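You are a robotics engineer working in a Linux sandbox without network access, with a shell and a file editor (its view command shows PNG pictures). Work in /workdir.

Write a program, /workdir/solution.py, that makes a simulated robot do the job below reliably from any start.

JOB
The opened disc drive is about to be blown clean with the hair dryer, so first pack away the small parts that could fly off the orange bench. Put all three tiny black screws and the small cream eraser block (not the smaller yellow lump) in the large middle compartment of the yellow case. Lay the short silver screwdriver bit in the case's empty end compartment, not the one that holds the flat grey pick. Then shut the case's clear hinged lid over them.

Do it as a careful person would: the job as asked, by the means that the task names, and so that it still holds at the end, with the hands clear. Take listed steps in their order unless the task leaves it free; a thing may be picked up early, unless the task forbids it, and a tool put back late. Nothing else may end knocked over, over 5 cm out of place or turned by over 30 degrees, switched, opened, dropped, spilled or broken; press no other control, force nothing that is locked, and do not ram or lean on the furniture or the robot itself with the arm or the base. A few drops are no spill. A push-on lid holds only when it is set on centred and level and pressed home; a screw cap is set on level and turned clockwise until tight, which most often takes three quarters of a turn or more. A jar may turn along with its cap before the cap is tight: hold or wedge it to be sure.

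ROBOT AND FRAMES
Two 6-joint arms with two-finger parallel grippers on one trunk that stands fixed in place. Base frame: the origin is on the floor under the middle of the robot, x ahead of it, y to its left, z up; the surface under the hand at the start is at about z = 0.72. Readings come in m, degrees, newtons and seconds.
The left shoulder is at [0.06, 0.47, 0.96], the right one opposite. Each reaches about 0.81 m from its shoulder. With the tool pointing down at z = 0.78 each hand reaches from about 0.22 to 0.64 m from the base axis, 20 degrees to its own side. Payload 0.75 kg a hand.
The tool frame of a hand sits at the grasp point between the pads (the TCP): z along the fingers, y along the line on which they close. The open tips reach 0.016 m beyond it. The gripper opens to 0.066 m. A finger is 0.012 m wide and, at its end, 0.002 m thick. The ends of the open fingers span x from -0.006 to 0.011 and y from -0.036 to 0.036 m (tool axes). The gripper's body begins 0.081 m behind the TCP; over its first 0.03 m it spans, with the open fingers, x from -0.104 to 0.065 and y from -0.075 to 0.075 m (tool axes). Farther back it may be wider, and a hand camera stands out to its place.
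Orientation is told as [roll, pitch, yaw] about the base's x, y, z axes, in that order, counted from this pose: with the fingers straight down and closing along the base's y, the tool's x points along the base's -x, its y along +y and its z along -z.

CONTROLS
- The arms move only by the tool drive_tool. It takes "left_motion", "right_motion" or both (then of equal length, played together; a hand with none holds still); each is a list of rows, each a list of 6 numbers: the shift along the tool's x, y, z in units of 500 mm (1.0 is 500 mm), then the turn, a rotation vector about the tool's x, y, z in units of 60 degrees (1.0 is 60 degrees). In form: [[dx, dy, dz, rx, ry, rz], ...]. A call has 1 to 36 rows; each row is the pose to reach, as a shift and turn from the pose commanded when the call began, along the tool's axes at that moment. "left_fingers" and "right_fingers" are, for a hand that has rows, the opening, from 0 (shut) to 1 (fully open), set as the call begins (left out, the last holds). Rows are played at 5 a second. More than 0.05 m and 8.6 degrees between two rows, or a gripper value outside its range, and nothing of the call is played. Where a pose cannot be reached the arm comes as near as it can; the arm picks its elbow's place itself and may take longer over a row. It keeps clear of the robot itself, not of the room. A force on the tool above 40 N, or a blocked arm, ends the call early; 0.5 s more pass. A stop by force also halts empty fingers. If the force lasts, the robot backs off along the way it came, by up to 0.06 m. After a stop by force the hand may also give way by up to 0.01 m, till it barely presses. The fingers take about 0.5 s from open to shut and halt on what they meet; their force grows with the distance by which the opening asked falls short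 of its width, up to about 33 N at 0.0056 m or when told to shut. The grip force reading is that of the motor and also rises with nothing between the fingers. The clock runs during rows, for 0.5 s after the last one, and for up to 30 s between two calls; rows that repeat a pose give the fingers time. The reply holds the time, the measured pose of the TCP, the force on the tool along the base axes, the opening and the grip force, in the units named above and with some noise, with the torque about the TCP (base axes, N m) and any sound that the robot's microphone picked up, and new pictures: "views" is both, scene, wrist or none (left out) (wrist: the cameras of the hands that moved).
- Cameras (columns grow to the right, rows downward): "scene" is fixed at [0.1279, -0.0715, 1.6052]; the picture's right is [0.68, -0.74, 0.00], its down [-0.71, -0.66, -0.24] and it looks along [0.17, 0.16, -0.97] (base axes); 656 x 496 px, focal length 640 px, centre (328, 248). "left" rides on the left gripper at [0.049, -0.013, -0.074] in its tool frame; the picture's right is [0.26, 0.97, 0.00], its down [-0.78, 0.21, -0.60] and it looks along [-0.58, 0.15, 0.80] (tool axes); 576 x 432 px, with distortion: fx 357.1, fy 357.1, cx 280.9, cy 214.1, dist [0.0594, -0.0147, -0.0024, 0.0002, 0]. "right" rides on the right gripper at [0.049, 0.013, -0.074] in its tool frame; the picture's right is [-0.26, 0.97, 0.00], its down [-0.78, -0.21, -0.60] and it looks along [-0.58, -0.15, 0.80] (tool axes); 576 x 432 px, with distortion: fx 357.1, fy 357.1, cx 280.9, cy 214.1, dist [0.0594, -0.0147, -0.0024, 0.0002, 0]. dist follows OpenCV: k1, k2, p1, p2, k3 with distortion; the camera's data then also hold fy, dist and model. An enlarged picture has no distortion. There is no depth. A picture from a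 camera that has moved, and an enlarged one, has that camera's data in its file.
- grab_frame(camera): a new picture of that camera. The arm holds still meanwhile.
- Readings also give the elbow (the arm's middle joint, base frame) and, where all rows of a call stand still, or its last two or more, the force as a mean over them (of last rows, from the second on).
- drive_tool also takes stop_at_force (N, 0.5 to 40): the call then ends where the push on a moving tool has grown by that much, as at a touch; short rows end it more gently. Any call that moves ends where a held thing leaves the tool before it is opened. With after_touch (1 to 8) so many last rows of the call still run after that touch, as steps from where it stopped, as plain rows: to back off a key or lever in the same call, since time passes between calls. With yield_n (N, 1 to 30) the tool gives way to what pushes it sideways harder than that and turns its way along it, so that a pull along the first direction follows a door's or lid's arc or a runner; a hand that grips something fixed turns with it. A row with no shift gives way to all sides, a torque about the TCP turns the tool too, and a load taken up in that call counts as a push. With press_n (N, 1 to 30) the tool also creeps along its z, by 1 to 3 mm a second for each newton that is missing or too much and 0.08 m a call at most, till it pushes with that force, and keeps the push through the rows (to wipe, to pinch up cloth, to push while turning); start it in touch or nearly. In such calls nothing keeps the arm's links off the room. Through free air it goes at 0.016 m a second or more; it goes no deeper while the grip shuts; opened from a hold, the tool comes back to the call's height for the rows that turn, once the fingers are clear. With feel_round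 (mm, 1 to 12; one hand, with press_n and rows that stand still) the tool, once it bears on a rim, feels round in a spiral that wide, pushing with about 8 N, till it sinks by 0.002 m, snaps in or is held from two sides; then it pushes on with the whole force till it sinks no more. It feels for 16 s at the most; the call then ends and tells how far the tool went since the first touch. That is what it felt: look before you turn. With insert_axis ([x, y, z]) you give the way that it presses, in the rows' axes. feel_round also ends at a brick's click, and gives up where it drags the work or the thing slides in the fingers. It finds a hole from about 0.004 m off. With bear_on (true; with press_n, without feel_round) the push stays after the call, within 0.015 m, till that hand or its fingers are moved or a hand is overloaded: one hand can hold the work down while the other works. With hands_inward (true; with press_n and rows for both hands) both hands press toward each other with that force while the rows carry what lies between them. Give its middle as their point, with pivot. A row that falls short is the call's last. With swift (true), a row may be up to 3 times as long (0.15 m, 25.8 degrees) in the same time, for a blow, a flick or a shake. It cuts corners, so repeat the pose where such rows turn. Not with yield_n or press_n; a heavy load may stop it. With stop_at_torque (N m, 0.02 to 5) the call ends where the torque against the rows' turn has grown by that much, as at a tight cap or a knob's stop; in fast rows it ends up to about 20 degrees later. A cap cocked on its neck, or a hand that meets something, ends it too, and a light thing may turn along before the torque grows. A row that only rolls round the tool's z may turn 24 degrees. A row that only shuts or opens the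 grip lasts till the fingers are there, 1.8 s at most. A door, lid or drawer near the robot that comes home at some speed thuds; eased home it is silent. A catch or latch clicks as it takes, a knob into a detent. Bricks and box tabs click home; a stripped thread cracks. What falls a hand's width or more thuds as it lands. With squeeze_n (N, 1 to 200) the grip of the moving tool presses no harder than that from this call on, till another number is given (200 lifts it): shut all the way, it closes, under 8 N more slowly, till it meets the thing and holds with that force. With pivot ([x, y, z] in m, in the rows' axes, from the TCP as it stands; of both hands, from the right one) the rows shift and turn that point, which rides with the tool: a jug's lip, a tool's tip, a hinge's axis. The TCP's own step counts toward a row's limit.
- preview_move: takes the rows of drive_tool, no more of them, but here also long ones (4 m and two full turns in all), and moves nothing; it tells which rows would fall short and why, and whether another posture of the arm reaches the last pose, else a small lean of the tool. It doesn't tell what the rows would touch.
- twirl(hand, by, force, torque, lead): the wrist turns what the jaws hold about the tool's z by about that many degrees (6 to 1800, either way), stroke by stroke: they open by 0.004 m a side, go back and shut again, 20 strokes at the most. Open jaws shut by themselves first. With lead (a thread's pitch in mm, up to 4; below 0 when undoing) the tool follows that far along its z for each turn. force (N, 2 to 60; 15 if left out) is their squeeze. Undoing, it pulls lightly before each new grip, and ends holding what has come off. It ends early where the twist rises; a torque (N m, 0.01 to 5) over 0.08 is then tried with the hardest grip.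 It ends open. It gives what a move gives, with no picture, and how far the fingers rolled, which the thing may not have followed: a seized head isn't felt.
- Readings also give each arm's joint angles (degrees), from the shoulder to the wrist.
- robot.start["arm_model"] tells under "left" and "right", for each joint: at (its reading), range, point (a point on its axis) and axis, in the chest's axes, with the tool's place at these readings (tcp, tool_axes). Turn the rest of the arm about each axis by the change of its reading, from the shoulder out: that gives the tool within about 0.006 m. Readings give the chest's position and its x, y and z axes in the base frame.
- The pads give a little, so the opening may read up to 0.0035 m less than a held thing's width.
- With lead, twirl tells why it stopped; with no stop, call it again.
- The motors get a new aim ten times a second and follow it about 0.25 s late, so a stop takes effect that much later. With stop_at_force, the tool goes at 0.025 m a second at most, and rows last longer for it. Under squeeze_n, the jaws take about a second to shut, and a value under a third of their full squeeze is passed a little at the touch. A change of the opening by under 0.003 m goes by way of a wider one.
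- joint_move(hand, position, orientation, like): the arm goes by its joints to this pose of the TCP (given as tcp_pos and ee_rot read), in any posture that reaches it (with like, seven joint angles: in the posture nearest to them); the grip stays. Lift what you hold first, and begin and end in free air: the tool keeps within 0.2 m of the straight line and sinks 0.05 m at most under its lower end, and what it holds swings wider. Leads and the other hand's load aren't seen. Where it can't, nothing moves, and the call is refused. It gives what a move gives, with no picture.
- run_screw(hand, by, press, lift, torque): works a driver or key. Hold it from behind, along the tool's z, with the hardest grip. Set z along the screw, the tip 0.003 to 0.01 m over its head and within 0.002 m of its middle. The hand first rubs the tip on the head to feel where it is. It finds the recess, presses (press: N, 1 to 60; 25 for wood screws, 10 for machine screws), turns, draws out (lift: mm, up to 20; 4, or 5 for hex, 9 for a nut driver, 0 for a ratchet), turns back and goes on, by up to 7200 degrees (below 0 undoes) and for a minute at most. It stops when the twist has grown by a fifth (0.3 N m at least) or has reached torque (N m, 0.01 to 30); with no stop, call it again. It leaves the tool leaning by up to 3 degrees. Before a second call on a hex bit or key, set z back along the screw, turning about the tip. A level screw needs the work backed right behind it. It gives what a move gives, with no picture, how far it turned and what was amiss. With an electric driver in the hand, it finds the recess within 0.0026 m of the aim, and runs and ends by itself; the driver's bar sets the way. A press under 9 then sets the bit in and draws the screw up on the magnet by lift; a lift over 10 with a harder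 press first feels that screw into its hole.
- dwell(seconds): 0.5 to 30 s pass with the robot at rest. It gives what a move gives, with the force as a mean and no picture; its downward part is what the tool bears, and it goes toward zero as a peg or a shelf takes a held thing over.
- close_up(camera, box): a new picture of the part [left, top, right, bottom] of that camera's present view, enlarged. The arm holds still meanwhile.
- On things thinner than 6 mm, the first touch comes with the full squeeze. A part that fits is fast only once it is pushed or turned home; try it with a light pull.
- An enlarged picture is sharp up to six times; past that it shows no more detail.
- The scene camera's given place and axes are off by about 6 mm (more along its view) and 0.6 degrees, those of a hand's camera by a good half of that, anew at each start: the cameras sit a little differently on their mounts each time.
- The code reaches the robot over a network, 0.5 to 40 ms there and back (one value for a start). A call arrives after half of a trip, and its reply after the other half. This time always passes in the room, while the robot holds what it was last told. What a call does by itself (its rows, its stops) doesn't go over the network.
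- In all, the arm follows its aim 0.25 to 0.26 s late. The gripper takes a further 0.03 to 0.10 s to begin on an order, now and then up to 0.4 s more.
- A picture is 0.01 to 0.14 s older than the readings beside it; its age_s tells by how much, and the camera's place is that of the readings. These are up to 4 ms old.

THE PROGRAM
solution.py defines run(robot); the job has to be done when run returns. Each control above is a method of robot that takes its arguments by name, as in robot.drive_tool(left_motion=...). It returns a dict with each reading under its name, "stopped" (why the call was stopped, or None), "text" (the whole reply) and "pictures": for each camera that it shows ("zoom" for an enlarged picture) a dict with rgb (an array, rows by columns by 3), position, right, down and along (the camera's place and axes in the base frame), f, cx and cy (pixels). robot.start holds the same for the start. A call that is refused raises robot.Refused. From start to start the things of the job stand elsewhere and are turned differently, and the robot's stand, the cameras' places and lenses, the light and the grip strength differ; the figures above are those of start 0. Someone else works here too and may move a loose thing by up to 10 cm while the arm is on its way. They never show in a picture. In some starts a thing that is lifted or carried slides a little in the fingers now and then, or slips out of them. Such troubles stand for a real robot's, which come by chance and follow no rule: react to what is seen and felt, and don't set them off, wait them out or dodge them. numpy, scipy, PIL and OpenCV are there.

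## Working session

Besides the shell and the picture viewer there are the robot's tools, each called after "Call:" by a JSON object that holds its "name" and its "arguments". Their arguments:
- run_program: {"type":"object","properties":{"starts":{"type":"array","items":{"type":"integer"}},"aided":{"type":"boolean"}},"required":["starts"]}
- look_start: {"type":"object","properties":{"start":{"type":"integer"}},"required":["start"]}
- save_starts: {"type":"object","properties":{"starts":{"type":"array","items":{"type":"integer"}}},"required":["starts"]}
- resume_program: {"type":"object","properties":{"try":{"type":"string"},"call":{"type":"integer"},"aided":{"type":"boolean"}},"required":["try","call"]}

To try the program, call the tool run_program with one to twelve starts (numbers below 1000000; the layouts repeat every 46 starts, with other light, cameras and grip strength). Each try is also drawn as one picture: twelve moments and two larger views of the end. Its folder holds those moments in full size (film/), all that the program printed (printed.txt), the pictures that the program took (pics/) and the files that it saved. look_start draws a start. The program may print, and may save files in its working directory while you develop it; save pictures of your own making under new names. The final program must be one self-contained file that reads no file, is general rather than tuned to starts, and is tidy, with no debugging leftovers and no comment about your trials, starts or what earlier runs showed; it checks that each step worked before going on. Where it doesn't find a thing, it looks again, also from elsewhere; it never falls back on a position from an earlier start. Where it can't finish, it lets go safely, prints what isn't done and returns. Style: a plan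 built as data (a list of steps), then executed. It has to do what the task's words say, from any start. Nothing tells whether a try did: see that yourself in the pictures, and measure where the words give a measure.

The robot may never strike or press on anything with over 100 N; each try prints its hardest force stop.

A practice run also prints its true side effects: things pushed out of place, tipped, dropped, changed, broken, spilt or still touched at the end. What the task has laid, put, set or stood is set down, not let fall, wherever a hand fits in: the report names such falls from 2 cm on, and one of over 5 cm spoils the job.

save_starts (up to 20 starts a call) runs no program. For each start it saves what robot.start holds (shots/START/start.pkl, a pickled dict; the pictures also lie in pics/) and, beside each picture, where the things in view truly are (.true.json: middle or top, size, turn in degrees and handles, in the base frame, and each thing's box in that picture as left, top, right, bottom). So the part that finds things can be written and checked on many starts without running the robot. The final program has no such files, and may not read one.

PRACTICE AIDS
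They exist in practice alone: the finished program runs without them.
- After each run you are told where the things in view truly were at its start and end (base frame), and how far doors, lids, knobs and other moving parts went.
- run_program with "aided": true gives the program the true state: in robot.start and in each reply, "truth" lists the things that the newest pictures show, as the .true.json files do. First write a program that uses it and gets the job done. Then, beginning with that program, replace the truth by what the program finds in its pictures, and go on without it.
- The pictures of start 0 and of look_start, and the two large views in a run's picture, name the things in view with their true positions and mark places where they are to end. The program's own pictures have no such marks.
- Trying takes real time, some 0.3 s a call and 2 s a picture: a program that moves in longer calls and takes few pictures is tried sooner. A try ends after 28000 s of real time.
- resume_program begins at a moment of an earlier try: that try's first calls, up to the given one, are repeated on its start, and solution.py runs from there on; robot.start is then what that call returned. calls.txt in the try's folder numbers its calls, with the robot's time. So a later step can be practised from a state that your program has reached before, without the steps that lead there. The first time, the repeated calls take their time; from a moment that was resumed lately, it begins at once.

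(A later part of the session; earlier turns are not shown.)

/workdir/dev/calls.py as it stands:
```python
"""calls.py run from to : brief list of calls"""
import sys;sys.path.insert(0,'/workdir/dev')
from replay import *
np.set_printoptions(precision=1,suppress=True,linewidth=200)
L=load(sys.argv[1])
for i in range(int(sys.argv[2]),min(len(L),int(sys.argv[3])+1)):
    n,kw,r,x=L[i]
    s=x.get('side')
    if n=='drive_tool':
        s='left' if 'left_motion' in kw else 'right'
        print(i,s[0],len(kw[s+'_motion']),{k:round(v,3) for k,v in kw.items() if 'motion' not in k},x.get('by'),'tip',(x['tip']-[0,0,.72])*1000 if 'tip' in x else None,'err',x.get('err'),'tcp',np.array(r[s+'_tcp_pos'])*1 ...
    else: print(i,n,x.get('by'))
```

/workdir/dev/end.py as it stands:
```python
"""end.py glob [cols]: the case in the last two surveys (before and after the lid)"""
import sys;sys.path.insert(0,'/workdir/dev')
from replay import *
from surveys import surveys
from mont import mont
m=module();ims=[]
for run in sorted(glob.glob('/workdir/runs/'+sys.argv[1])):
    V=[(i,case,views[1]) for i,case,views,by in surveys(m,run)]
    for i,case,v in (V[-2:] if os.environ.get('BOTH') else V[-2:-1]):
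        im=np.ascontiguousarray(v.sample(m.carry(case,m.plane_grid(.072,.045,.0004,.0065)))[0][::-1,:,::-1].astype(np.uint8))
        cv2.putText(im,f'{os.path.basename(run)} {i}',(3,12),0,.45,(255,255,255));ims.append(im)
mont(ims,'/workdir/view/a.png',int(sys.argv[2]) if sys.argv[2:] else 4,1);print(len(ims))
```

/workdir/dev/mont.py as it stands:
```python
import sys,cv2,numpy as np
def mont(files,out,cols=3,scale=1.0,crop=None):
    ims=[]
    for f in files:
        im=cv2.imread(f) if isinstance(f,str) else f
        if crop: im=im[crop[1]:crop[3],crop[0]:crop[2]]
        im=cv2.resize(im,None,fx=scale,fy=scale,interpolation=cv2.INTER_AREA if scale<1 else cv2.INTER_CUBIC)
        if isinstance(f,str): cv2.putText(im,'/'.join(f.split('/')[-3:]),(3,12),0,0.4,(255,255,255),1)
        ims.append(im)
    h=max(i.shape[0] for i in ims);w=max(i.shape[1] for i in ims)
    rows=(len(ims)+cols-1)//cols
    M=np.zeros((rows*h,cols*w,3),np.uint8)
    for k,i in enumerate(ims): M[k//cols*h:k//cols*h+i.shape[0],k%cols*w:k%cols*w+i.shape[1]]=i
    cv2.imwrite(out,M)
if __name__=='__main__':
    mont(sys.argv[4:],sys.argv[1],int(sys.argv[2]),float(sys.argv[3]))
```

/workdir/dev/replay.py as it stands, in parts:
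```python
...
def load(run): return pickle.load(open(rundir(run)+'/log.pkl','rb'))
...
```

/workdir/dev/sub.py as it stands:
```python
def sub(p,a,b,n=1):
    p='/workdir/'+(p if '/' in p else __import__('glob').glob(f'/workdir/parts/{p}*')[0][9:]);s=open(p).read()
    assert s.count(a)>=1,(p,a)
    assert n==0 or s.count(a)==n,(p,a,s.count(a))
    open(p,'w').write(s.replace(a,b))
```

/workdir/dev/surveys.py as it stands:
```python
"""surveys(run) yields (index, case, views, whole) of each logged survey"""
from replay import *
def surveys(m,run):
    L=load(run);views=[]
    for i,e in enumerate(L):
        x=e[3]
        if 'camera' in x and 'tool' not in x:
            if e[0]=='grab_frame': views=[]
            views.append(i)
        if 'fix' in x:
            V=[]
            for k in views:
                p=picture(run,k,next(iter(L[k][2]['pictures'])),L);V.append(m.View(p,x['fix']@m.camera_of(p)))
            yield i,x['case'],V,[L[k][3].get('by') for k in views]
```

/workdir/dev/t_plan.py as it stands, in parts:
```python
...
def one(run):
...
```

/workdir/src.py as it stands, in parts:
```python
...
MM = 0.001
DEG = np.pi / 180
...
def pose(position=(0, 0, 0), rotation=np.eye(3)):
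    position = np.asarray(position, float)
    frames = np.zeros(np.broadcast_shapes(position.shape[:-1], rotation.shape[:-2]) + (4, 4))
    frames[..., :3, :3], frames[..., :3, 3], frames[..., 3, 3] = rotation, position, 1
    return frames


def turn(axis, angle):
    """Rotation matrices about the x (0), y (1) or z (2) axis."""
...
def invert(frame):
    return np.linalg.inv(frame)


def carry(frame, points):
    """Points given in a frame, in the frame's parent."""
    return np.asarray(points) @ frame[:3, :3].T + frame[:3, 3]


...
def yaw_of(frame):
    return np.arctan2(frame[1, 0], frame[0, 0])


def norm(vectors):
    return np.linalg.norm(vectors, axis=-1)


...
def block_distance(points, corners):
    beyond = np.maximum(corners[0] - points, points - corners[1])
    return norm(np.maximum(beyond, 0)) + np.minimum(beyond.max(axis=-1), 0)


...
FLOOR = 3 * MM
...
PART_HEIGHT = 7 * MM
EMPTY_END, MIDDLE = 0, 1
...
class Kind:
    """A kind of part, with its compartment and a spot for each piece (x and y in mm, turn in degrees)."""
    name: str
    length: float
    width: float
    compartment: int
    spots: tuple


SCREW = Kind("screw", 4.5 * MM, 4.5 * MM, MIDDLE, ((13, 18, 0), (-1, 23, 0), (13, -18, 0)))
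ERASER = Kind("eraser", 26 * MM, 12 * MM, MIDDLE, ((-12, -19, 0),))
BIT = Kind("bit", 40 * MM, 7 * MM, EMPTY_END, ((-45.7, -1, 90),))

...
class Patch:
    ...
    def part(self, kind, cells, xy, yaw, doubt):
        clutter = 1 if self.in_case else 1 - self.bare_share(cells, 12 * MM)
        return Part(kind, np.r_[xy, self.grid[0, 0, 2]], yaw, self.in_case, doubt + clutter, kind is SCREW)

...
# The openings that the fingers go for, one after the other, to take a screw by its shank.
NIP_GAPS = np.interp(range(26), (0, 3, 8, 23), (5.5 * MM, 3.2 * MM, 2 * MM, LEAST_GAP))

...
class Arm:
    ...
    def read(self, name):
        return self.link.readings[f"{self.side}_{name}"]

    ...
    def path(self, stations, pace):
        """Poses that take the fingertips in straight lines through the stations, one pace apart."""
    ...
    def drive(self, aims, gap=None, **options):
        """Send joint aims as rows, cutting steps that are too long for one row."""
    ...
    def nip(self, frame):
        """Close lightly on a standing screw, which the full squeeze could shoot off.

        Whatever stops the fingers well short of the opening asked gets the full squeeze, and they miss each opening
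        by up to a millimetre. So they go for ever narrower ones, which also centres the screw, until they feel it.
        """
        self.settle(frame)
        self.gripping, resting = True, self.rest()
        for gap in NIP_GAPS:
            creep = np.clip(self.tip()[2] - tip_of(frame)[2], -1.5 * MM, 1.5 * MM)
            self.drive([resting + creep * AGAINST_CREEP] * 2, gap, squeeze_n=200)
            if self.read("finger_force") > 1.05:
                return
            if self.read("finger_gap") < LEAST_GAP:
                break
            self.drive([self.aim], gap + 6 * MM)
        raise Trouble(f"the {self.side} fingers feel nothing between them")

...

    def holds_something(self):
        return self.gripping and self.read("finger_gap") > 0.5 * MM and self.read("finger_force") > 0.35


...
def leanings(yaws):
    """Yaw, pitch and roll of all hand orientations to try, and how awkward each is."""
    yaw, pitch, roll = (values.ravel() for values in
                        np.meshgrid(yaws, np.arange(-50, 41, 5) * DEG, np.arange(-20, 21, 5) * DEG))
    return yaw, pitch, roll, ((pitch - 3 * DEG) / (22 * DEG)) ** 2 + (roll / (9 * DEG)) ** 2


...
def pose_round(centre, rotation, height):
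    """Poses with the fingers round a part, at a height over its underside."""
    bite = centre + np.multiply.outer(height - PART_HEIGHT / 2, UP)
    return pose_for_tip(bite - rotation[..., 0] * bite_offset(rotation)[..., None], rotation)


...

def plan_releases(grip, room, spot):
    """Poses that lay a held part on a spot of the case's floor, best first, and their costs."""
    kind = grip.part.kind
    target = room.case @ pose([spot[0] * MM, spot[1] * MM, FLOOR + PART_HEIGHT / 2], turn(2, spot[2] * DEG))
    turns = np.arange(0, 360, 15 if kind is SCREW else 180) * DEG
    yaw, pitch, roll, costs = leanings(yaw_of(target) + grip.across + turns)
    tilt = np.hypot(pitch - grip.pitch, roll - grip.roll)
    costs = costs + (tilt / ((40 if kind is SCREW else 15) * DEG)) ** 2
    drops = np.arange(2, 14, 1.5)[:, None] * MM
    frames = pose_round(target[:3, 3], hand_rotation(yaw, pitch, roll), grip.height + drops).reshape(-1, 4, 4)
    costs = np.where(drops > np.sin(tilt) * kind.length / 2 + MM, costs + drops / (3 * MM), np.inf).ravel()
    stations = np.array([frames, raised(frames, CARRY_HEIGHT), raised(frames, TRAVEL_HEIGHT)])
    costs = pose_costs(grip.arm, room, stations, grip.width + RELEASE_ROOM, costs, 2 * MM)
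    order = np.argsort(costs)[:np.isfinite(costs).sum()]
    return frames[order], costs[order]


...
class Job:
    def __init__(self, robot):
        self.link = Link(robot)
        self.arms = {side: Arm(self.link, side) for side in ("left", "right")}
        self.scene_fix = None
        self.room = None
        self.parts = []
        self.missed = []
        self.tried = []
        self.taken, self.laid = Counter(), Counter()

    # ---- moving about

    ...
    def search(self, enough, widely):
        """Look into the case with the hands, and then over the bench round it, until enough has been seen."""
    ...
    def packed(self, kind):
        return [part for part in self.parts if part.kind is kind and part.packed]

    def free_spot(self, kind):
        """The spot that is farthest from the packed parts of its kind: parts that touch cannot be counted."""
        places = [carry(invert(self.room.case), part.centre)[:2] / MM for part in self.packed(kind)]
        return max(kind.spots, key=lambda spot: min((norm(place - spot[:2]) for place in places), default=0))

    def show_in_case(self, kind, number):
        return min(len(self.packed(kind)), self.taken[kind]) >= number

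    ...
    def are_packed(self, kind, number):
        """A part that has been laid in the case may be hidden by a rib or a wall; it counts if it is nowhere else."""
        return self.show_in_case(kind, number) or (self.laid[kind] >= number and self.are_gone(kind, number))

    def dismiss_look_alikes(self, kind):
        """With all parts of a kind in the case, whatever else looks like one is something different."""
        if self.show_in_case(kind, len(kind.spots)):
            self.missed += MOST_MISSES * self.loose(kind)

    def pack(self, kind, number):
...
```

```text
truly, at the start (base frame, m): laptop screw middle [0.399, 0.057, 0.723], turned -87.0 degrees; screw case middle well top [0.457, 0.002, 0.723], turned -45.0 degrees; eraser middle [0.373, -0.054, 0.723], turned -158.0 degrees; driver bit middle [0.246, 0.033, 0.723], turned 105.0 degrees; screw case near well top [0.428, -0.027, 0.723], turned -45.0 degrees; clear case lid middle [0.499, -0.033, 0.774], turned to 110.0 degrees (shut 0.0, open 180.0); prying pick middle [0.48, 0.048, 0.724], turned -45.0 degrees; screw case middle [0.46, 0.007, 0.729], turned -45.0 degrees; near memory clip middle [0.604, 0.198, 0.748], turned to 0.0 degrees (shut 0.0, open 4.0); memory module middle [0.623, 0.227, 0.746], turned -40.0 degrees; opened laptop middle [0.612, 0.231, 0.74], turned -40.0 degrees; black laptop lid middle [0.611, 0.23, 0.723], turned to -0.0 degrees (shut 0.0, open 125.0); test lead middle [0.27, 0.377, 0.73]; drive spindle middle [0.602, 0.324, 0.76], turned to -0.0 degrees (shut 0.0, open 360.0); disc drive middle [0.603, 0.323, 0.758], turned -56.0 degrees; disc tray middle [0.593, 0.339, 0.756], slid to 0.0 (shut 0.0, open 0.095)
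truly, at the end (base frame, m): laptop screw middle [0.441, 0.022, 0.726], turned -44.0 degrees; screw case middle well top [0.455, 0.002, 0.723], turned -44.0 degrees; eraser middle [0.461, -0.016, 0.726], turned -134.0 degrees; driver bit middle [0.427, -0.023, 0.726], turned -45.0 degrees; screw case near well top [0.426, -0.028, 0.723], turned -44.0 degrees; clear case lid middle [0.458, 0.006, 0.739], turned to -0.0 degrees (shut 0.0, open 180.0); test lead middle [0.27, 0.377, 0.73]; disc tray middle [0.593, 0.339, 0.756], slid to 0.0 (shut 0.0, open 0.095); drive spindle middle [0.602, 0.324, 0.76], turned to -0.0 degrees (shut 0.0, open 360.0); disc drive middle [0.603, 0.323, 0.758], turned -56.0 degrees; near memory clip middle [0.604, 0.198, 0.748], turned to 0.0 degrees (shut 0.0, open 4.0); memory module middle [0.623, 0.227, 0.746], turned -40.0 degrees; black laptop lid middle [0.611, 0.23, 0.723], turned to -0.0 degrees (shut 0.0, open 125.0)
truly, parts that move: clear case lid turns from 0 (shut) to 180 (open) degrees: 110 at the start, -0 to 110.1 on the way, -0 at the end; near memory clip turns from 0 (shut) to 4 (open) degrees: 0 at the start, 0 to 0 on the way, 0 at the end; black laptop lid turns from 0 (shut) to 125 (open) degrees: -0 at the start, -0 to -0 on the way, -0 at the end; drive spindle turns from 0 (shut) to 360 (open) degrees: -0 at the start, -0 to -0 on the way, -0 at the end; disc tray slides from 0 (shut) to 95 (open) mm: 0 at the start, 0 to 0 on the way, 0 at the end; far memory clip turns from 0 (shut) to 4 (open) degrees: 0 at the start, 0 to 0 on the way, 0 at the end
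The screws, the eraser and the bit are packed and the lid is shut.

start 161: the program ran to its end; ended at 382 s after 251 calls; force stops 0; side effects: none; picture: runs/059_start161/film.png
truly, at the start (base frame, m): screw case middle well top [0.375, -0.072, 0.723], turned -90.0 degrees; laptop screw middle [0.437, -0.219, 0.723], turned -26.0 degrees; eraser middle [0.419, 0.054, 0.723], turned -76.0 degrees; driver bit middle [0.297, 0.079, 0.723], turned 27.0 degrees; screw case near well top [0.333, -0.072, 0.723], turned -90.0 degrees; clear case lid middle [0.38, -0.126, 0.774], turned to 110.0 degrees (shut 0.0, open 180.0); hair dryer cord middle [0.493, -0.253, 0.726]; flat screwdriver middle [0.665, -0.221, 0.729], turned 11.0 degrees; mains tester middle [0.622, -0.211, 0.727], turned 5.0 degrees; screw case middle [0.38, -0.07, 0.729], turned -90.0 degrees; prying pick middle [0.424, -0.055, 0.724], turned -90.0 degrees; rosin lump middle [0.592, -0.443, 0.744], turned -90.0 degrees; near memory clip middle [0.617, -0.038, 0.748], turned to 0.0 degrees (shut 0.0, open 4.0); solder coil middle [0.621, -0.467, 0.746], turned -90.0 degrees; silver laptop lid middle [0.627, -0.461, 0.738], turned to -0.0 degrees (shut 0.0, open 130.0); tweezer arm middle [0.636, -0.464, 0.745], turned to -0.0 degrees (shut 0.0, open 3.0)
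truly, at the end (base frame, m): laptop screw middle [0.402, -0.097, 0.725], turned -161.0 degrees; screw case middle well top [0.375, -0.07, 0.723], turned -90.0 degrees; eraser middle [0.367, -0.088, 0.726], turned 176.0 degrees; driver bit middle [0.336, -0.073, 0.726], turned 90.0 degrees; screw case near well top [0.334, -0.07, 0.723], turned -90.0 degrees; clear case lid middle [0.38, -0.07, 0.739], turned to -0.0 degrees (shut 0.0, open 180.0); network plug middle [0.503, 0.356, 0.724], turned -137.0 degrees; test lead middle [0.507, 0.325, 0.73]; hair dryer cord middle [0.493, -0.253, 0.726]; red meter plug middle [0.551, 0.316, 0.758], turned -102.0 degrees; black meter plug middle [0.568, 0.396, 0.758], turned -102.0 degrees; white network cable middle [0.548, 0.482, 0.736]; white usb lead middle [0.551, 0.479, 0.734]; range dial middle [0.587, 0.352, 0.756], turned to -0.0 degrees (shut 0.0, open 330.0); rosin lump middle [0.592, -0.443, 0.744], turned -90.0 degrees; charger cable middle [0.551, 0.529, 0.726]
truly, parts that move: clear case lid turns from 0 (shut) to 180 (open) degrees: 110 at the start, -0 to 110.1 on the way, -0 at the end; near memory clip turns from 0 (shut) to 4 (open) degrees: 0 at the start, 0 to 0 on the way, 0 at the end; silver laptop lid turns from 0 (shut) to 130 (open) degrees: -0 at the start, -0 to -0 on the way, -0 at the end; tweezer arm turns from 0 (shut) to 3 (open) degrees: -0 at the start, -0 to -0 on the way, -0 at the end; range dial turns from 0 (shut) to 330 (open) degrees: -0 at the start, -0 to -0 on the way, -0 at the end; black laptop lid turns from 0 (shut) to 125 (open) degrees: -0 at the start, -0 to -0 on the way, -0 at the end; far memory clip turns from 0 (shut) to 4 (open) degrees: 0 at the start, 0 to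 0 on the way, 0 at the end; laser sled slides from 0 (shut) to 16 (open) mm: 0 at the start, 0 to 0 on the way, 0 at the end
The screws, the eraser and the bit are packed and the lid is shut.
```

```bash
cd /workdir; python dev/end.py '059*' 4; grep -v "glide\|cal \|touch" runs/059_start159/dev.txt | cut -c1-190 | head -60
```

```text
12
13 survey [456.45  12.12] 45.8 lid 110 s(426,-203|0.18) s(255,-8|0.17) s(357,142|0.22) s(263,459|0.74) b(280,-52|0.03) e(299,164|0.04) b(376,453|0.54)
44 grip screw [255.    -8.25] left [180.   5.   0.] t 1.2
47   seen screw [ 0.37 -1.03] 0.0 up 0.95
66   holds 0.002 z 32
69   case off [ 0.08 -0.24  0.22] 0.1
71 TROUBLE the screw is not properly in the fingers
85 survey [456.39  12.1 ] 45.8 lid 110 s(426,-203|0.18) s(357,142|0.22) s(297,395|0.51) s(263,459|0.75) b(280,-52|0.03) e(299,164|0.04) b(376,453|0.53) s+(-10,-12|1.19)
85 grip screw [ 426.75 -203.75] right [240.   0.   0.] t 0.5
89   seen screw [2.33 0.85] 0.0 up 0.92
109   holds 0.0022 z 31
113   case off [0.56 0.97 0.35] 0.4
115   holds 0.002 z 24
131 survey [456.45  12.09] 45.8 lid 110 s(357,142|0.22) s(297,395|0.52) b(280,-52|0.03) e(299,164|0.04) s+(-10,-12|1.19) s+(17,17|1.23)
131 grip screw [357.5  142.25] left [120.   0.   0.] t 1.4
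134   seen screw [ 0.3  -0.23] 0.0 up 0.96
154   holds 0.0022 z 31
157   case off [-0.    0.11  0.25] 0.3
158   holds 0.002 z 26
174 survey [456.41  12.09] 45.8 lid 110 s(298,395|0.54) s(263,459|0.74) b(280,-52|0.03) e(299,164|0.06) s+(12,-18|1.24) s+(-10,-12|1.19) s+(17,17|1.23)
174 grip eraser [299.5  164.25] left [ 90. -10.   0.] t 1.9
177   seen eraser [-0.79 -2.01] -0.8  
183   holds 0.0253 z 31
186   case off [-0.14  0.19  0.34] -0.1
187   holds 0.0253 z 24
203 survey [456.43  12.03] 45.8 lid 110 s(297,395|0.53) s(263,458|0.73) b(280,-52|0.03) s+(12,-18|1.22) s+(17,17|1.22) e+(-7,-14|1.06)
203 grip bit [280.89 -52.71] right [0. 5. 0.] t 2.0
206   seen bit [ 0.06 -0.9 ] 0.0  
212   holds 0.0055 z 30
215   case off [-0.7   0.51 -0.76] 0.0
217   holds 0.0055 z 23
233 survey [455.51  10.96] 45.6 lid 110 s(297,395|0.52) s(262,446|0.71) s(471,458|0.47) s(263,459|0.73) s+(13,-18|1.22) s+(18,17|1.21) e+(-7,-14|1.06) b+(-41,0|1.04)
235   handlook left [455.51  10.96] s(297,395|0.52) s(262,446|0.71) s(471,458|0.47) s(263,459|0.73) s+(13,-18|1.22) s+(18,17|1.21) e+(-7,-14|1.06) b+(-41,0|1.04) s?(-55,28|1.22)
237   handlook left [455.51  10.96] s(297,395|0.52) s(262,446|0.71) s(471,458|0.47) s(263,459|0.73) s+(13,-18|1.22) s+(18,17|1.21) e+(-7,-14|1.06) b+(-41,0|1.04) s?(-55,28|1.22)
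239   handlook left [455.51  10.96] s(297,395|0.52) s(262,446|0.71) s(471,458|0.47) s(263,459|0.73) s+(13,-18|1.22) s+(18,17|1.21) e+(-7,-14|1.06) b+(-41,0|1.04) s?(-55,28|1.22)
241   handlook left [450.   0.] s(297,395|0.52) s(262,446|0.71) s(471,458|0.47) s(263,459|0.73) s+(13,-18|1.22) s+(18,17|1.21) e+(-7,-14|1.06) b+(-41,0|1.04) s?(-55,28|1.22)
243   handlook left [450. 150.] s(297,395|0.52) s(262,446|0.71) s(471,458|0.47) s(263,459|0.73) s+(13,-18|1.22) s+(18,17|1.21) e+(-7,-14|1.06) b+(-41,0|1.04) s?(-55,28|1.22)
246   handlook right [600.   0.] s(297,395|0.52) s(262,446|0.71) s(471,458|0.47) s(263,459|0.73) s+(13,-18|1.22) s+(18,17|1.21) e+(-7,-14|1.06) b+(-41,0|1.04) s?(-55,28|1.22)
249   handlook left [300.   0.] s(297,395|0.52) s(262,446|0.71) s(471,458|0.47) s(263,459|0.73) s+(13,-18|1.22) s+(18,17|1.21) e+(-7,-14|1.06) b+(-41,0|1.04) s?(-55,28|1.22)
252   handlook right [ 450. -150.] s(297,395|0.52) s(262,446|0.71) s(471,458|0.47) s(263,459|0.73) s+(13,-18|1.22) s+(18,17|1.21) e+(-7,-14|1.06) b+(-41,0|1.04) s?(-55,28|1.22)
255   handlook left [300. 150.] s(297,395|0.52) s(262,446|0.71) s(471,458|0.47) s(263,459|0.73) s+(13,-18|1.22) s+(18,17|1.21) e+(-7,-14|1.06) b+(-41,0|1.04) s?(-55,28|1.22)
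258   handlook right [ 600. -150.] s(297,395|0.52) s(262,446|0.71) s(471,458|0.47) s(263,459|0.73) s+(13,-18|1.22) s+(18,17|1.21) e+(-7,-14|1.06) b+(-41,0|1.04) s?(-55,28|1.22)
260   handlook right [ 300. -150.] s(297,395|0.52) s(262,446|0.71) s(471,458|0.47) s(263,459|0.73) s+(13,-18|1.22) s+(18,17|1.21) e+(-7,-14|1.06) b+(-41,0|1.04) s?(-55,28|1.22)
263   handlook left [600. 300.] s(297,395|0.52) s(262,446|0.71) s(471,458|0.47) s(263,459|0.73) s+(13,-18|1.22) s+(18,17|1.21) e+(-7,-14|1.06) b+(-41,0|1.04) s?(-55,28|1.22)
265   handlook left [300. 300.] s(297,395|0.52) s(262,446|0.71) s(471,458|0.47) s(263,459|0.73) s+(13,-18|1.22) s+(18,17|1.21) e+(-7,-14|1.06) b+(-41,0|1.04) s?(-55,28|1.22)
268   handlook right [ 600. -300.] s(297,395|0.52) s(262,446|0.71) s(471,458|0.47) s(263,459|0.73) s+(13,-18|1.22) s+(18,17|1.21) e+(-7,-14|1.06) b+(-41,0|1.04) s?(-55,28|1.22)
270   handlook right [ 300. -300.] s(297,395|0.52) s(262,446|0.71) s(471,458|0.47) s(263,459|0.73) s+(13,-18|1.22) s+(18,17|1.21) e+(-7,-14|1.06) b+(-41,0|1.04) s?(-55,28|1.22)
270 grip screw [471.5 458. ] left [165.   5.   0.] t 1.3
274 TROUBLE the screw is not where it was seen
287 survey [455.53  10.92] 45.7 lid 110 s(297,395|0.54) b(376,453|0.55) s+(13,-18|1.23) s+(18,17|1.21) e+(-7,-14|1.06) b+(-41,0|1.04)
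289   handlook left [455.53  10.92] s(297,395|0.54) b(376,453|0.55) s+(13,-18|1.23) s+(18,17|1.21) e+(-7,-14|1.06) b+(-41,0|1.04) s?(-55,29|1.22)
291   handlook left [455.53  10.92] s(297,395|0.54) b(376,453|0.55) s+(13,-18|1.23) s+(18,17|1.21) e+(-7,-14|1.06) b+(-41,0|1.04) s?(-55,29|1.22)
293   handlook left [455.53  10.92] s(297,395|0.54) b(376,453|0.55) s+(13,-18|1.23) s+(18,17|1.21) e+(-7,-14|1.06) b+(-41,0|1.04) s?(-55,29|1.22)
295   handlook left [450.   0.] s(297,395|0.54) b(376,453|0.55) s+(13,-18|1.23) s+(18,17|1.21) e+(-7,-14|1.06) b+(-41,0|1.04) s?(-55,29|1.22)
297   handlook left [450. 150.] s(297,395|0.54) b(376,453|0.55) s+(13,-18|1.23) s+(18,17|1.21) e+(-7,-14|1.06) b+(-41,0|1.04) s?(-55,29|1.22)
300   handlook right [600.   0.] s(297,395|0.54) b(376,453|0.55) s+(13,-18|1.23) s+(18,17|1.21) e+(-7,-14|1.06) b+(-41,0|1.04) s?(-55,29|1.22)
303   handlook left [300.   0.] s(297,395|0.54) b(376,453|0.55) s+(13,-18|1.23) s+(18,17|1.21) e+(-7,-14|1.06) b+(-41,0|1.04) s?(-55,29|1.22)
306   handlook right [ 450. -150.] s(297,395|0.54) b(376,453|0.55) s+(13,-18|1.23) s+(18,17|1.21) e+(-7,-14|1.06) b+(-41,0|1.04) s?(-55,29|1.22)
309   handlook left [300. 150.] s(297,395|0.54) b(376,453|0.55) s+(13,-18|1.23) s+(18,17|1.21) e+(-7,-14|1.06) b+(-41,0|1.04) s?(-55,29|1.22)
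312   handlook right [ 600. -150.] s(297,395|0.54) b(376,453|0.55) s+(13,-18|1.23) s+(18,17|1.21) e+(-7,-14|1.06) b+(-41,0|1.04) s?(-55,29|1.22)
314   handlook right [ 300. -150.] s(297,395|0.54) b(376,453|0.55) s+(13,-18|1.23) s+(18,17|1.21) e+(-7,-14|1.06) b+(-41,0|1.04) s?(-55,29|1.22)
```

View /workdir/view/a.png

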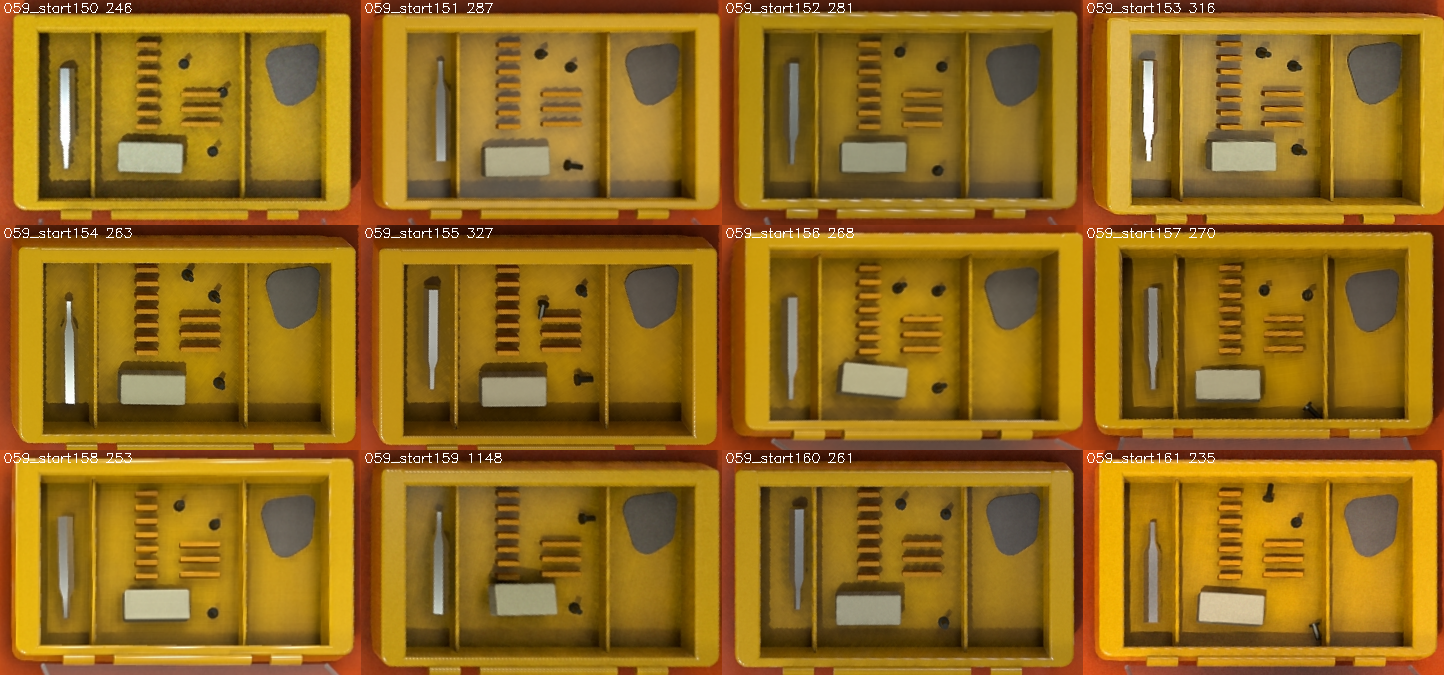

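```bash
cd /workdir; cat > dev/t_hold.py <<'EOF'
"""gap/force while a screw is carried"""
import sys;sys.path.insert(0,'/workdir/dev')
from replay import *
for run in sorted(glob.glob('runs/%s'%sys.argv[1])):
    L=load(os.path.abspath(run)); out=[]
    i=0
    while i<len(L)-1:
        if L[i][1].get('squeeze_n')==200 and not any(k.endswith('_fingers') for k in L[i+1][1]):
            s='left' if 'left_motion' in L[i][1] else 'right'; seq=[];j=i
            while j==i or not any(k.endswith('_fingers') for k in L[j][1]):
                if L[j][0]=='drive_tool': seq.append(f"{L[j][2][s+'_finger_force']:.1f}")
                j+=1
            out.append(f"{i}:{L[i][1][s+'_fingers']*66:.2f},{L[i][2][s+'_finger_gap']*1e3:.1f} "+' '.join(seq))
        i+=1
    print(run[-3:],' | '.join(out))
EOF
python dev/t_hold.py '059*'; python dev/calls.py 059_start159 62 78 | cut -c1-200; grep -B12 -A6 TROUBLE runs/059_start155/dev.txt | cut -c1-200
```

```text
150 71:2.24,2.1 1.5 1.0 1.0 1.2 1.3 0.5 1.0 1.7 | 116:2.72,2.1 1.2 0.7 1.0 0.7 0.4 0.8 0.7 | 162:2.48,2.1 1.3 1.1 0.7 0.9 1.1 1.3 1.0 1.0
151 86:1.74,1.9 3.3 2.6 2.5 2.4 2.9 2.5 2.5 2.7 | 156:1.78,1.9 1.6 1.8 1.7 1.7 1.9 2.1 | 204:1.96,1.9 1.1 0.4 1.0 0.6 0.9 0.7
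152 88:1.61,2.0 1.7 1.4 1.7 1.6 1.4 1.5 1.1 1.5 | 142:2.00,2.0 1.7 2.5 1.8 1.6 1.7 1.1 1.0 | 200:1.91,2.0 1.6 1.7 2.0 1.8 1.6 1.0
153 66:2.48,2.2 1.3 0.9 1.2 0.7 0.6 0.9 0.6 0.6 0.8 1.0 1.5 | 120:2.24,2.2 1.5 1.7 1.5 1.0 1.0 1.0 | 235:2.96,4.0 2.5 2.4 2.3 2.5 2.9 2.5
154 81:1.78,2.0 3.1 2.6 2.6 2.4 2.6 3.1 2.6 | 131:2.00,2.0 1.2 1.7 0.4 1.5 1.1 1.7 1.1 | 181:1.96,2.0 1.6 1.7 1.2 1.6 0.6 1.2 0.9 1.1
155 90:1.96,1.9 1.4 1.1 1.3 1.6 1.5 1.4 0.5 0.9 | 147:1.87,2.3 1.6 2.0 1.8 2.2 1.5 1.4 1.7 1.8 | 201:1.91,1.9 1.6 1.5 1.8 1.4 1.4 1.3
156 75:1.96,2.1 1.3 1.1 1.5 1.4 1.7 1.2 1.1 1.5 1.7 1.5 1.9 | 128:2.24,2.1 1.2 1.1 0.8 0.7 1.0 1.2 | 186:1.83,1.9 2.1 2.2 2.2 2.4 2.1 1.9
157 74:2.00,1.8 2.3 2.6 2.1 2.1 2.4 2.1 2.6 | 131:1.91,2.0 1.2 0.8 0.8 0.9 1.3 1.1 | 187:1.83,1.8 1.7 2.0 2.2 2.0 1.9 2.4 1.8 2.0 2.0
158 69:2.24,1.9 1.8 1.5 1.7 1.6 1.6 1.8 | 121:1.96,1.9 1.6 1.7 1.6 1.4 1.3 1.1 1.5 1.2 | 170:2.24,1.9 1.3 1.9 1.4 1.5 1.3 1.2
159 65:2.48,2.2 1.3 0.4 0.3 0.6 1.1 0.0 | 108:2.48,2.2 1.4 1.0 1.3 1.1 0.8 1.2 0.9 0.8 | 153:2.72,2.2 1.2 0.8 0.3 0.4 0.7 0.9
160 79:1.74,2.0 1.4 2.1 1.7 1.7 1.3 2.6 1.3 1.4 1.4 1.4 1.2 | 135:1.91,2.0 2.1 2.9 2.2 2.5 2.4 2.1 | 188:1.96,2.0 1.2 1.0 1.2 0.8 0.5 1.2 0.9
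161 69:2.72,1.9 1.2 0.6 0.2 0.3 0.7 0.0 0.2 0.1 0.6 0.0 | 118:2.00,1.9 2.4 2.3 1.9 2.4 2.1 2.4 2.2 | 160:2.48,2.2 1.4 1.2 1.7 1.6 1.1 1.2
62 l 1 {'left_fingers': 0.136} None tip None err None tcp [259.  -20.4 739.8] F [-1.7  3.7  0.2] gap 8.8 0.2  
63 l 2 {'squeeze_n': 200, 'left_fingers': 0.041} None tip None err None tcp [259.3 -20.3 739.8] F [-1.8  4.2  0.3] gap 3.3 0.1  
64 l 1 {'left_fingers': 0.132} None tip None err None tcp [258.8 -20.6 739.9] F [-2.   2.9  0.6] gap 8.8 0.1  
65 l 2 {'squeeze_n': 200, 'left_fingers': 0.038} None tip None err None tcp [259.1 -20.5 739.8] F [ 3.1 -7.9  0.4] gap 2.2 1.3  
66 l 9 {} move/lift tip [259.2  -9.3  32.2] err [ 1.7 -0.   0.2] tcp [262.4 -20.7 767.9] F [ 3.7 -9.5 -8.3] gap 2.0 0.4  
67 l 28 {} move/carry_over tip [425.9  58.8  32.5] err [-0.5 -1.3  0.5] tcp [423.1  43.4 769.7] F [-6.5  6.2  3.7] gap 2.0 0.3  
68 l 6 {} move/carry_over tip [452.9  33.9  32.2] err [ 0.  -0.4  0.2] tcp [450.1  18.  769.4] F [-15.   19.3   2.5] gap 2.0 0.6  
69 close_up sight_case
70 l 4 {} move/lay tip [452.6  33.1  26.4] err [-0.5 -1.1  1.3] tcp [449.6  17.2 763.7] F [ 0.5 -1.7  4.4] gap 2.0 1.1  
71 l 2 {} move/lay tip [452.6  33.8  25.5] err [-0.5 -0.4  0.4] tcp [449.7  17.9 762.8] F [ 1.7 -3.1  3.9] gap 2.0 0.0  
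72 l 4 {'left_fingers': 0.106} None tip None err None tcp [449.4  18.  763.8] F [-4.9  7.2 -0.2] gap 6.2 0.2  
73 l 10 {} move/travel tip [451.5  33.2 132.9] err [-0.8 -0.8 -2.1] tcp [448.9  17.5 870.1] F [ 0.6 -0.6 -6.7] gap 6.2 0.1  
74 l 21 {'left_fingers': 1.0} move/travel tip [275.6 399.5 242.8] err [-1.4 -0.5 -1.2] tcp [289.1 395.4 978.2] F [11.5 -4.9  1.4] gap 66.0 0.1  
75 grab_frame survey
76 close_up locate_case
77 close_up survey
78 close_up bench_views
205   case off [ 0.18 -0.22  0.08] 0.1
206   holds 0.0019 z 25
207   glide [-0.9  21.17 14.31] err [-0.06 -0.21 -0.34]
209   glide [-0.9  21.17 32.  ] err [-0.11 -0.4  -0.55]
222 survey [487.11 -31.82] 44.8 lid 110 s(719,-106|0.26) s(710,-7|0.61) s(335,354|0.55) s(300,405|0.71) b(358,-104|0.02) e(415,47|0.05) b(218,458|0.48) s+(19,-12|1.18) s+(-1,10|1.20) s+(14,18|1.21)
222 grip eraser [415.07  47.53] right [270.  15.  10.] t 2.2
225   seen eraser [-0.42 -0.9 ] 0.0  
232   touch [0.99 0.09 1.94]
234   holds 0.0255 z 34
237   case off [-0.02 -0.59  0.2 ] 0.3
240   holds 0.0255 z 26
241   glide [-11.93 -19.23  14.64] err [2.96 0.11 6.66]
241 TROUBLE the eraser does not go into its compartment
250   touch [ 0.53 -0.64 -6.9 ]
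264 survey [487.08 -31.81] 44.8 lid 110 s(719,-106|0.27) s(710,-7|0.60) s(335,354|0.54) s(301,406|0.73) b(358,-104|0.02) e(415,44|0.05) b(218,458|0.48) s+(18,-12|1.17) s+(-1,10|1.21) s+(14,18|1.18)
264 grip eraser [415.87  44.84] right [180.  30.   5.] t 2.1
268   seen eraser [-0.98 -0.1 ] 0.1  
272   touch [ 0.76 -0.09  1.86]
274   holds 0.0118 z 31
```

```bash
cd /workdir; cat parts/40_room.py; sed -n 1,30p parts/20_case.py; grep -n "spots" parts/*
```

```text
# ---------------------------------------------------------------- what the hand must keep clear of

# Walls, dividers and ribs of the case.
CASE_BLOCKS = np.array([[[-66.7, -38.5, 0], [-57.1, 39, 18]], [[57.1, -38.5, 0], [66.7, 39, 18]],
                        [[-66.7, 32.9, 0], [66.7, 39, 18]], [[-66.7, -44, 0], [66.7, -34.9, 18]],
                        [[-36.5, -35, 0], [-34.5, 33, 15]], [[22.5, -35, 0], [24.5, 33, 15]],
                        [[-17, -7, 0], [-8, 28, 6]], [[0, -6, 0], [15.5, 8, 6]]]) * MM
# The plate that carries the robot's arms.
TRUNK_BLOCK = np.array([[-0.3, -0.7, 0.0], [0.18, 0.7, 0.835]])


class Room:
    """The case, its lid and a map of all else on the bench: narrow things count as low, broad ones as tall."""

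    def __init__(self, case, lid_angle, patch, view):
        self.case, self.lid_angle = case, lid_angle
        self.origin, self.step = patch.grid[0, 0, :2], patch.step
        self.low = patch.morph((patch.tint < 0.12) & patch.clear, cv2.MORPH_OPEN, 1.5 * MM).astype(np.uint8)
        for outline in (carry(case, CASE_CORNERS), carry(lid_frame(case, lid_angle), block_points(LID_BLOCK, 1))):
            self.erase(view.ground(view.project(outline), BENCH_Z))
        self.tall = patch.morph(self.low, cv2.MORPH_OPEN, 22 * MM).astype(np.uint8)
        self.measure()

    def cells(self, points):
        return np.rint((points[..., :2] - self.origin) / self.step).astype(np.int32)

    def erase(self, points):
        hull = cv2.convexHull(self.cells(points))
        cv2.fillConvexPoly(self.low, hull, 0)
        cv2.polylines(self.low, [hull], True, 0, round(7 * MM / self.step))

    def measure(self):
        self.layers = [(height, (cv2.distanceTransform(1 - mask, cv2.DIST_L2, 3)
                                 - cv2.distanceTransform(mask, cv2.DIST_L2, 3)) * self.step)
                       for height, mask in ((9 * MM, self.low), (55 * MM, self.tall))]

    def is_built_up(self, point):
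        column, row = self.cells(point)
        return self.tall[row, column] > 0

    def take_out(self, part):
        corners = np.array(list(itertools.product((-0.5, 0.5), (-0.5, 0.5), (0,))))
        self.erase(carry(on_bench(part.centre, part.yaw), corners * [part.kind.length, part.kind.width, 0]))
        self.measure()

    def clearance(self, frames, gap):
        """The free space round the hand in each of its poses; that round its body counts for less."""
        shape = hand_points(gap)
        points = shape @ np.swapaxes(frames[..., :3, :3], -1, -2) + frames[..., None, :3, 3]
        free = np.where(shape[:, 2] < -10 * MM, points[..., 2] - BENCH_Z - 3 * MM, 1.0)
        near = points[..., 2] < TRUNK_BLOCK[1, 2] + 30 * MM
        points = points[near]
        spaces = [free[near], block_distance(points, TRUNK_BLOCK) - 12 * MM]
        in_case = carry(invert(self.case), points)
        spaces += [block_distance(in_case, block) for block in CASE_BLOCKS]
        lid = lid_frame(self.case, self.lid_angle)
        spaces.append(block_distance(carry(invert(lid), points), LID_BLOCK) - 2 * MM)
        column, row = np.clip(self.cells(points), 0, np.array(self.low.shape[::-1]) - 1).T
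        spaces += [np.maximum(distance[row, column], points[:, 2] - BENCH_Z - height) + MM
                   for height, distance in self.layers]
        free[near] = np.min(spaces, axis=0)
        free *= np.where(shape[:, 2] < -70 * MM, 0.6, 1)
        # The thin lid could also reach in between the hand's points.
        edges = (carry(lid, LID_EDGES[::2]) - frames[..., None, :3, 3]) @ frames[..., :3, :3]
        return np.minimum(free.min(axis=-1), hand_distance(edges, gap).min(axis=-1) - 3 * MM)


# ---------------------------------------------------------------- the case
# Its frame lies on the bench under its middle: x runs from the empty end to the
# end with the pick, and y from the hinge to the front.

RIM = 18 * MM
FLOOR = 3 * MM
DIVIDERS = np.array([-35.5, 23.5]) * MM
HINGE = np.array([0, -41, 17]) * MM
LID_BLOCK = np.array([[-57, 0, -2], [57, 80, 3]]) * MM
LID_EDGES = np.array([[x, y, 1] for x in (-56, 56) for y in range(10, 76, 2)]
                     + [[x, 77, 1] for x in range(-56, 57, 2)]) * MM
CASE_CORNERS = np.array(list(itertools.product((-67, 67), (-43, 39), (0, 18)))) * MM
# Edges of the rim in mm: the axis across the edge, its place on that axis, the
# side on which the bright rim lies, and its extent.
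RIM_EDGES = [(0, -66.7, 1, -34, 35), (0, -57.1, -1, -32, 30), (0, 57.1, 1, -32, 30), (0, 66.7, -1, -34, 35),
             (1, 39.0, -1, -62, 62), (1, 32.9, 1, -54, 54), (1, -34.9, -1, -54, 54),
             (1, -38.5, 1, -63, -52), (1, -38.5, 1, 50, 62)]


def rim_pieces():
    """Short pieces of the rim's edges: middles, directions toward the bright side, half extents."""
    pieces = []
    for axis, place, side, start, end in RIM_EDGES:
        across, along = np.eye(3)[axis], np.eye(3)[1 - axis]
        cuts = np.linspace(start, end, round((end - start) / 10) + 1)
        pieces += [((across * place + along * (a + b) / 2) * MM + UP * RIM, across * side, along * (b - a) / 2 * MM)
                   for a, b in zip(cuts, cuts[1:])]
    return [np.array(column) for column in zip(*pieces)]


parts/30_parts.py:16:    spots: tuple
parts/70_job.py:283:        return max(kind.spots, key=lambda spot: min((norm(place - spot[:2]) for place in places), default=0))
parts/70_job.py:289:        return len(self.loose(kind)) <= len(kind.spots) - number
parts/70_job.py:297:        if self.show_in_case(kind, len(kind.spots)):
parts/70_job.py:313:        number = len(kind.spots)
```

```bash
cd /workdir; cp -r parts dev/parts_059; python - <<'EOF'
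import sys; sys.path.insert(0,'dev')
from sub import sub
sub('30','''    """A kind of part, with its compartment and a spot for each piece (x and y in mm, turn in degrees)."""
    name: str
''','''    """A kind of part, with its compartment and the spots for it there (x and y in mm, turn in degrees)."""
    name: str
    count: int
''')
sub('30','Kind("screw", 4.5','Kind("screw", 3, 4.5')
sub('30','Kind("eraser", 26 * MM, 12 * MM, MIDDLE, ((-12, -19, 0),))','Kind("eraser", 1, 26 * MM, 12 * MM, MIDDLE, ((-12, -19, 0), (-25, 7, 90)))')
sub('30','Kind("bit", 40','Kind("bit", 1, 40')
sub('60','''def plan_releases(grip, room, spot):
    """Poses that lay a held part on a spot of the case's floor, best first, and their costs."""
    kind = grip.part.kind
    target = room.case @ pose([spot[0] * MM, spot[1] * MM, FLOOR + PART_HEIGHT / 2], turn(2, spot[2] * DEG))
    turns = np.arange(0, 360, 15 if kind is SCREW else 180) * DEG
    yaw, pitch, roll, costs = leanings(yaw_of(target) + grip.across + turns)
''','''def plan_releases(grip, room, spot):
    """Poses that lay a held part on a spot of the case's floor, best first, and their costs."""
    kind = grip.part.kind
    turns = np.arange(0, 360, 15 if kind is SCREW else 180) * DEG
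    yaw, pitch, roll, costs = leanings(yaw_of(spot) + grip.across + turns)
''')
sub('60','pose_round(target[:3, 3], hand_rotation','pose_round(spot[:3, 3], hand_rotation')
sub('70','''        """The spot that is farthest from the packed parts of its kind: parts that touch cannot be counted."""
        places = [carry(invert(self.room.case), part.centre)[:2] / MM for part in self.packed(kind)]
        return max(kind.spots, key=lambda spot: min((norm(place - spot[:2]) for place in places), default=0))
''','''        """The pose of the first spot that is well clear of the packed parts, or else of the clearest one."""
        spots = [self.room.case @ pose([x * MM, y * MM, FLOOR + PART_HEIGHT / 2], turn(2, angle * DEG))
                 for x, y, angle in kind.spots]
        outline = np.outer([-0.5, 0.5], [kind.length, kind.width, PART_HEIGHT])
        others = np.reshape([part.centre for part in self.parts if part.packed], (-1, 3))
        return max(spots, key=lambda spot: block_distance(carry(invert(spot), others), outline).min(initial=8 * MM))
''')
sub('70','<= len(kind.spots) - number','<= kind.count - number')
sub('70','self.show_in_case(kind, len(kind.spots))','self.show_in_case(kind, kind.count)')
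sub('70','''        number = len(kind.spots)
        self.search(lambda: self.show_in_case(kind, number), widely=True)
        if not self.are_packed(kind, number):
            self.pack(kind, number)
''','''        self.search(lambda: self.show_in_case(kind, kind.count), widely=True)
        if not self.are_packed(kind, kind.count):
            self.pack(kind, kind.count)
''')
sub('70','''        self.tried = []
        self.dismiss_look_alikes(kind)

    def check''','''        self.tried, self.laid[kind] = [], max(self.laid[kind], number)
        self.dismiss_look_alikes(kind)

    def check''')
sub('50','np.interp(range(26), (0, 3, 8, 23),','np.interp(range(32), (0, 3, 7, 30),')
sub('50','''            if self.read("finger_force") > 1.05:
                return
''','''            if all(force > 1.05 for force in self.grip_forces(2)):
                return
''')
sub('50','''    def holds_something(self):
        return self.gripping and self.read("finger_gap") > 0.5 * MM and self.read("finger_force") > 0.35
''','''    def grip_forces(self, count):
        """The latest reading of the grip's force and then new ones, as they waver in a light grip."""
        yield self.read("finger_force")
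        for _ in range(count - 1):
            self.drive([self.aim])
            yield self.read("finger_force")

    def holds_something(self):
        apart = self.read("finger_gap") > 0.5 * MM
        return self.gripping and apart and any(force > 0.35 for force in self.grip_forces(5))
''')
EOF
cat dev/t_plan.py; grep -B8 -A4 TROUBLE runs/059_start153/dev.txt | grep -v glide | cut -c1-200
```

```text
"""t_plan.py globs: grips planned for the screws that were really taken"""
import os;os.environ['OMP_NUM_THREADS']=os.environ['OPENBLAS_NUM_THREADS']='1'
import sys;sys.path.insert(0,'/workdir/dev')
from replay import *
from surveys import surveys
import re,multiprocessing as mp
m=module(wrap=False);MM=m.MM;DEG=m.DEG
def one(run):
    L=load(run);job=m.Job(Replay(run));out=[]
    for e in L:
        if 'errors' in e[3]: job.arms[e[3]['side']].errors=e[3]['errors']
    i,case,V,by=next(surveys(m,run))
    patch=m.Patch(V[3:],m.on_bench(m.WORK_MIDDLE),*m.WORK_HALF,.5*MM);room=m.Room(case,110*DEG,patch,V[0]);parts=m.parts_beside(patch,V[0],case,110*DEG)
    T=open(run+'/dev.txt').read().split('\n')
    for l,nx in zip(T,T[1:]):
        if ' grip screw' not in l or 'seen' not in nx: continue
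        xy,ang=[np.array(s.split(),float) for s in re.findall(r'\[(.*?)\]',l)]
        ps=[p for p in parts if p.kind is m.SCREW and m.norm(p.centre[:2]/MM-xy)<2]
        if not ps: continue
        parts.remove(ps[0]);room.take_out(ps[0])
        try:
            g=m.plan_grip(job.arms.values(),room,ps[0],m.SCREW.spots[len(out)%3],[]);F=g.touching();st=np.array([F,m.backed_off(F,.4*m.HOVER),m.raised(F,m.TRAVEL_HEIGHT,True)])
            out.append((os.path.basename(run)[9:],i,xy.round().tolist(),ang[1:].tolist(),[round(g.pitch/DEG),round(g.roll/DEG)],'elbow',round(g.arm.joints_for(F)[2]/DEG),'slack',round(g.arm.slack(st).min()/DEG),'free',round(room.clearance(st,.0155).min()/MM,1)))
        except m.Trouble as t: out.append((run,i,xy,ang[1:].tolist(),[99,99],t))
    return out
if __name__=='__main__':
    runs=sorted(sum((glob.glob('/workdir/runs/'+a) for a in sys.argv[1:]),[]))
    R=sum(mp.Pool(4).map(one,runs),[]);print(len(R))
    for r in R:
        if abs(r[3][0])>10 or abs(r[4][0])>10 or r[3][1] or r[4][1]: print(*r)
100   touch [ 1.2  -0.89  0.35]
121   holds 0.0022 z 33
124   case off [ 0.82 -0.13  0.22] 0.4
125   holds 0.0022 z 26
141 survey [495.5   54.64] 45.0 lid 110 s(426,-175|0.20) s(340,28|0.24) s(230,39|0.38) s(342,440|0.52) b(448,169|0.02) e(386,212|0.07) e(281,443|0.47) s+(13,-17|1.21) s+(10,18|1.17)
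141 grip screw [ 426.32 -175.99] right [240.   0.   0.] t 0.9
144 TROUBLE the screw is not where it was seen
157 survey [495.49  54.65] 45.0 lid 110 s(426,-175|0.20) s(340,28|0.24) s(342,440|0.48) b(448,169|0.02) e(386,212|0.07) e(281,442|0.48) s+(13,-17|1.23) s+(10,18|1.17)
157 grip screw [340.5  28. ] left [180.   0.   0.] t 1.9
160   seen screw [0.52 0.27] 0.0 up 0.97
165   touch [0.11 0.28 0.23]
200 TROUBLE the left fingers feel nothing between them
214 survey [495.5   54.64] 45.0 lid 110 s(426,-175|0.21) s(310,29|0.22) s(342,440|0.53) b(448,169|0.02) e(386,212|0.07) s+(13,-16|1.22) s+(10,18|1.16)
214 grip screw [310.   29.5] left [240.   0.   0.] t 1.8
217   seen screw [0.75 1.08] 0.0 up 0.96
222   touch [ 0.91 -0.64 -0.34]
```

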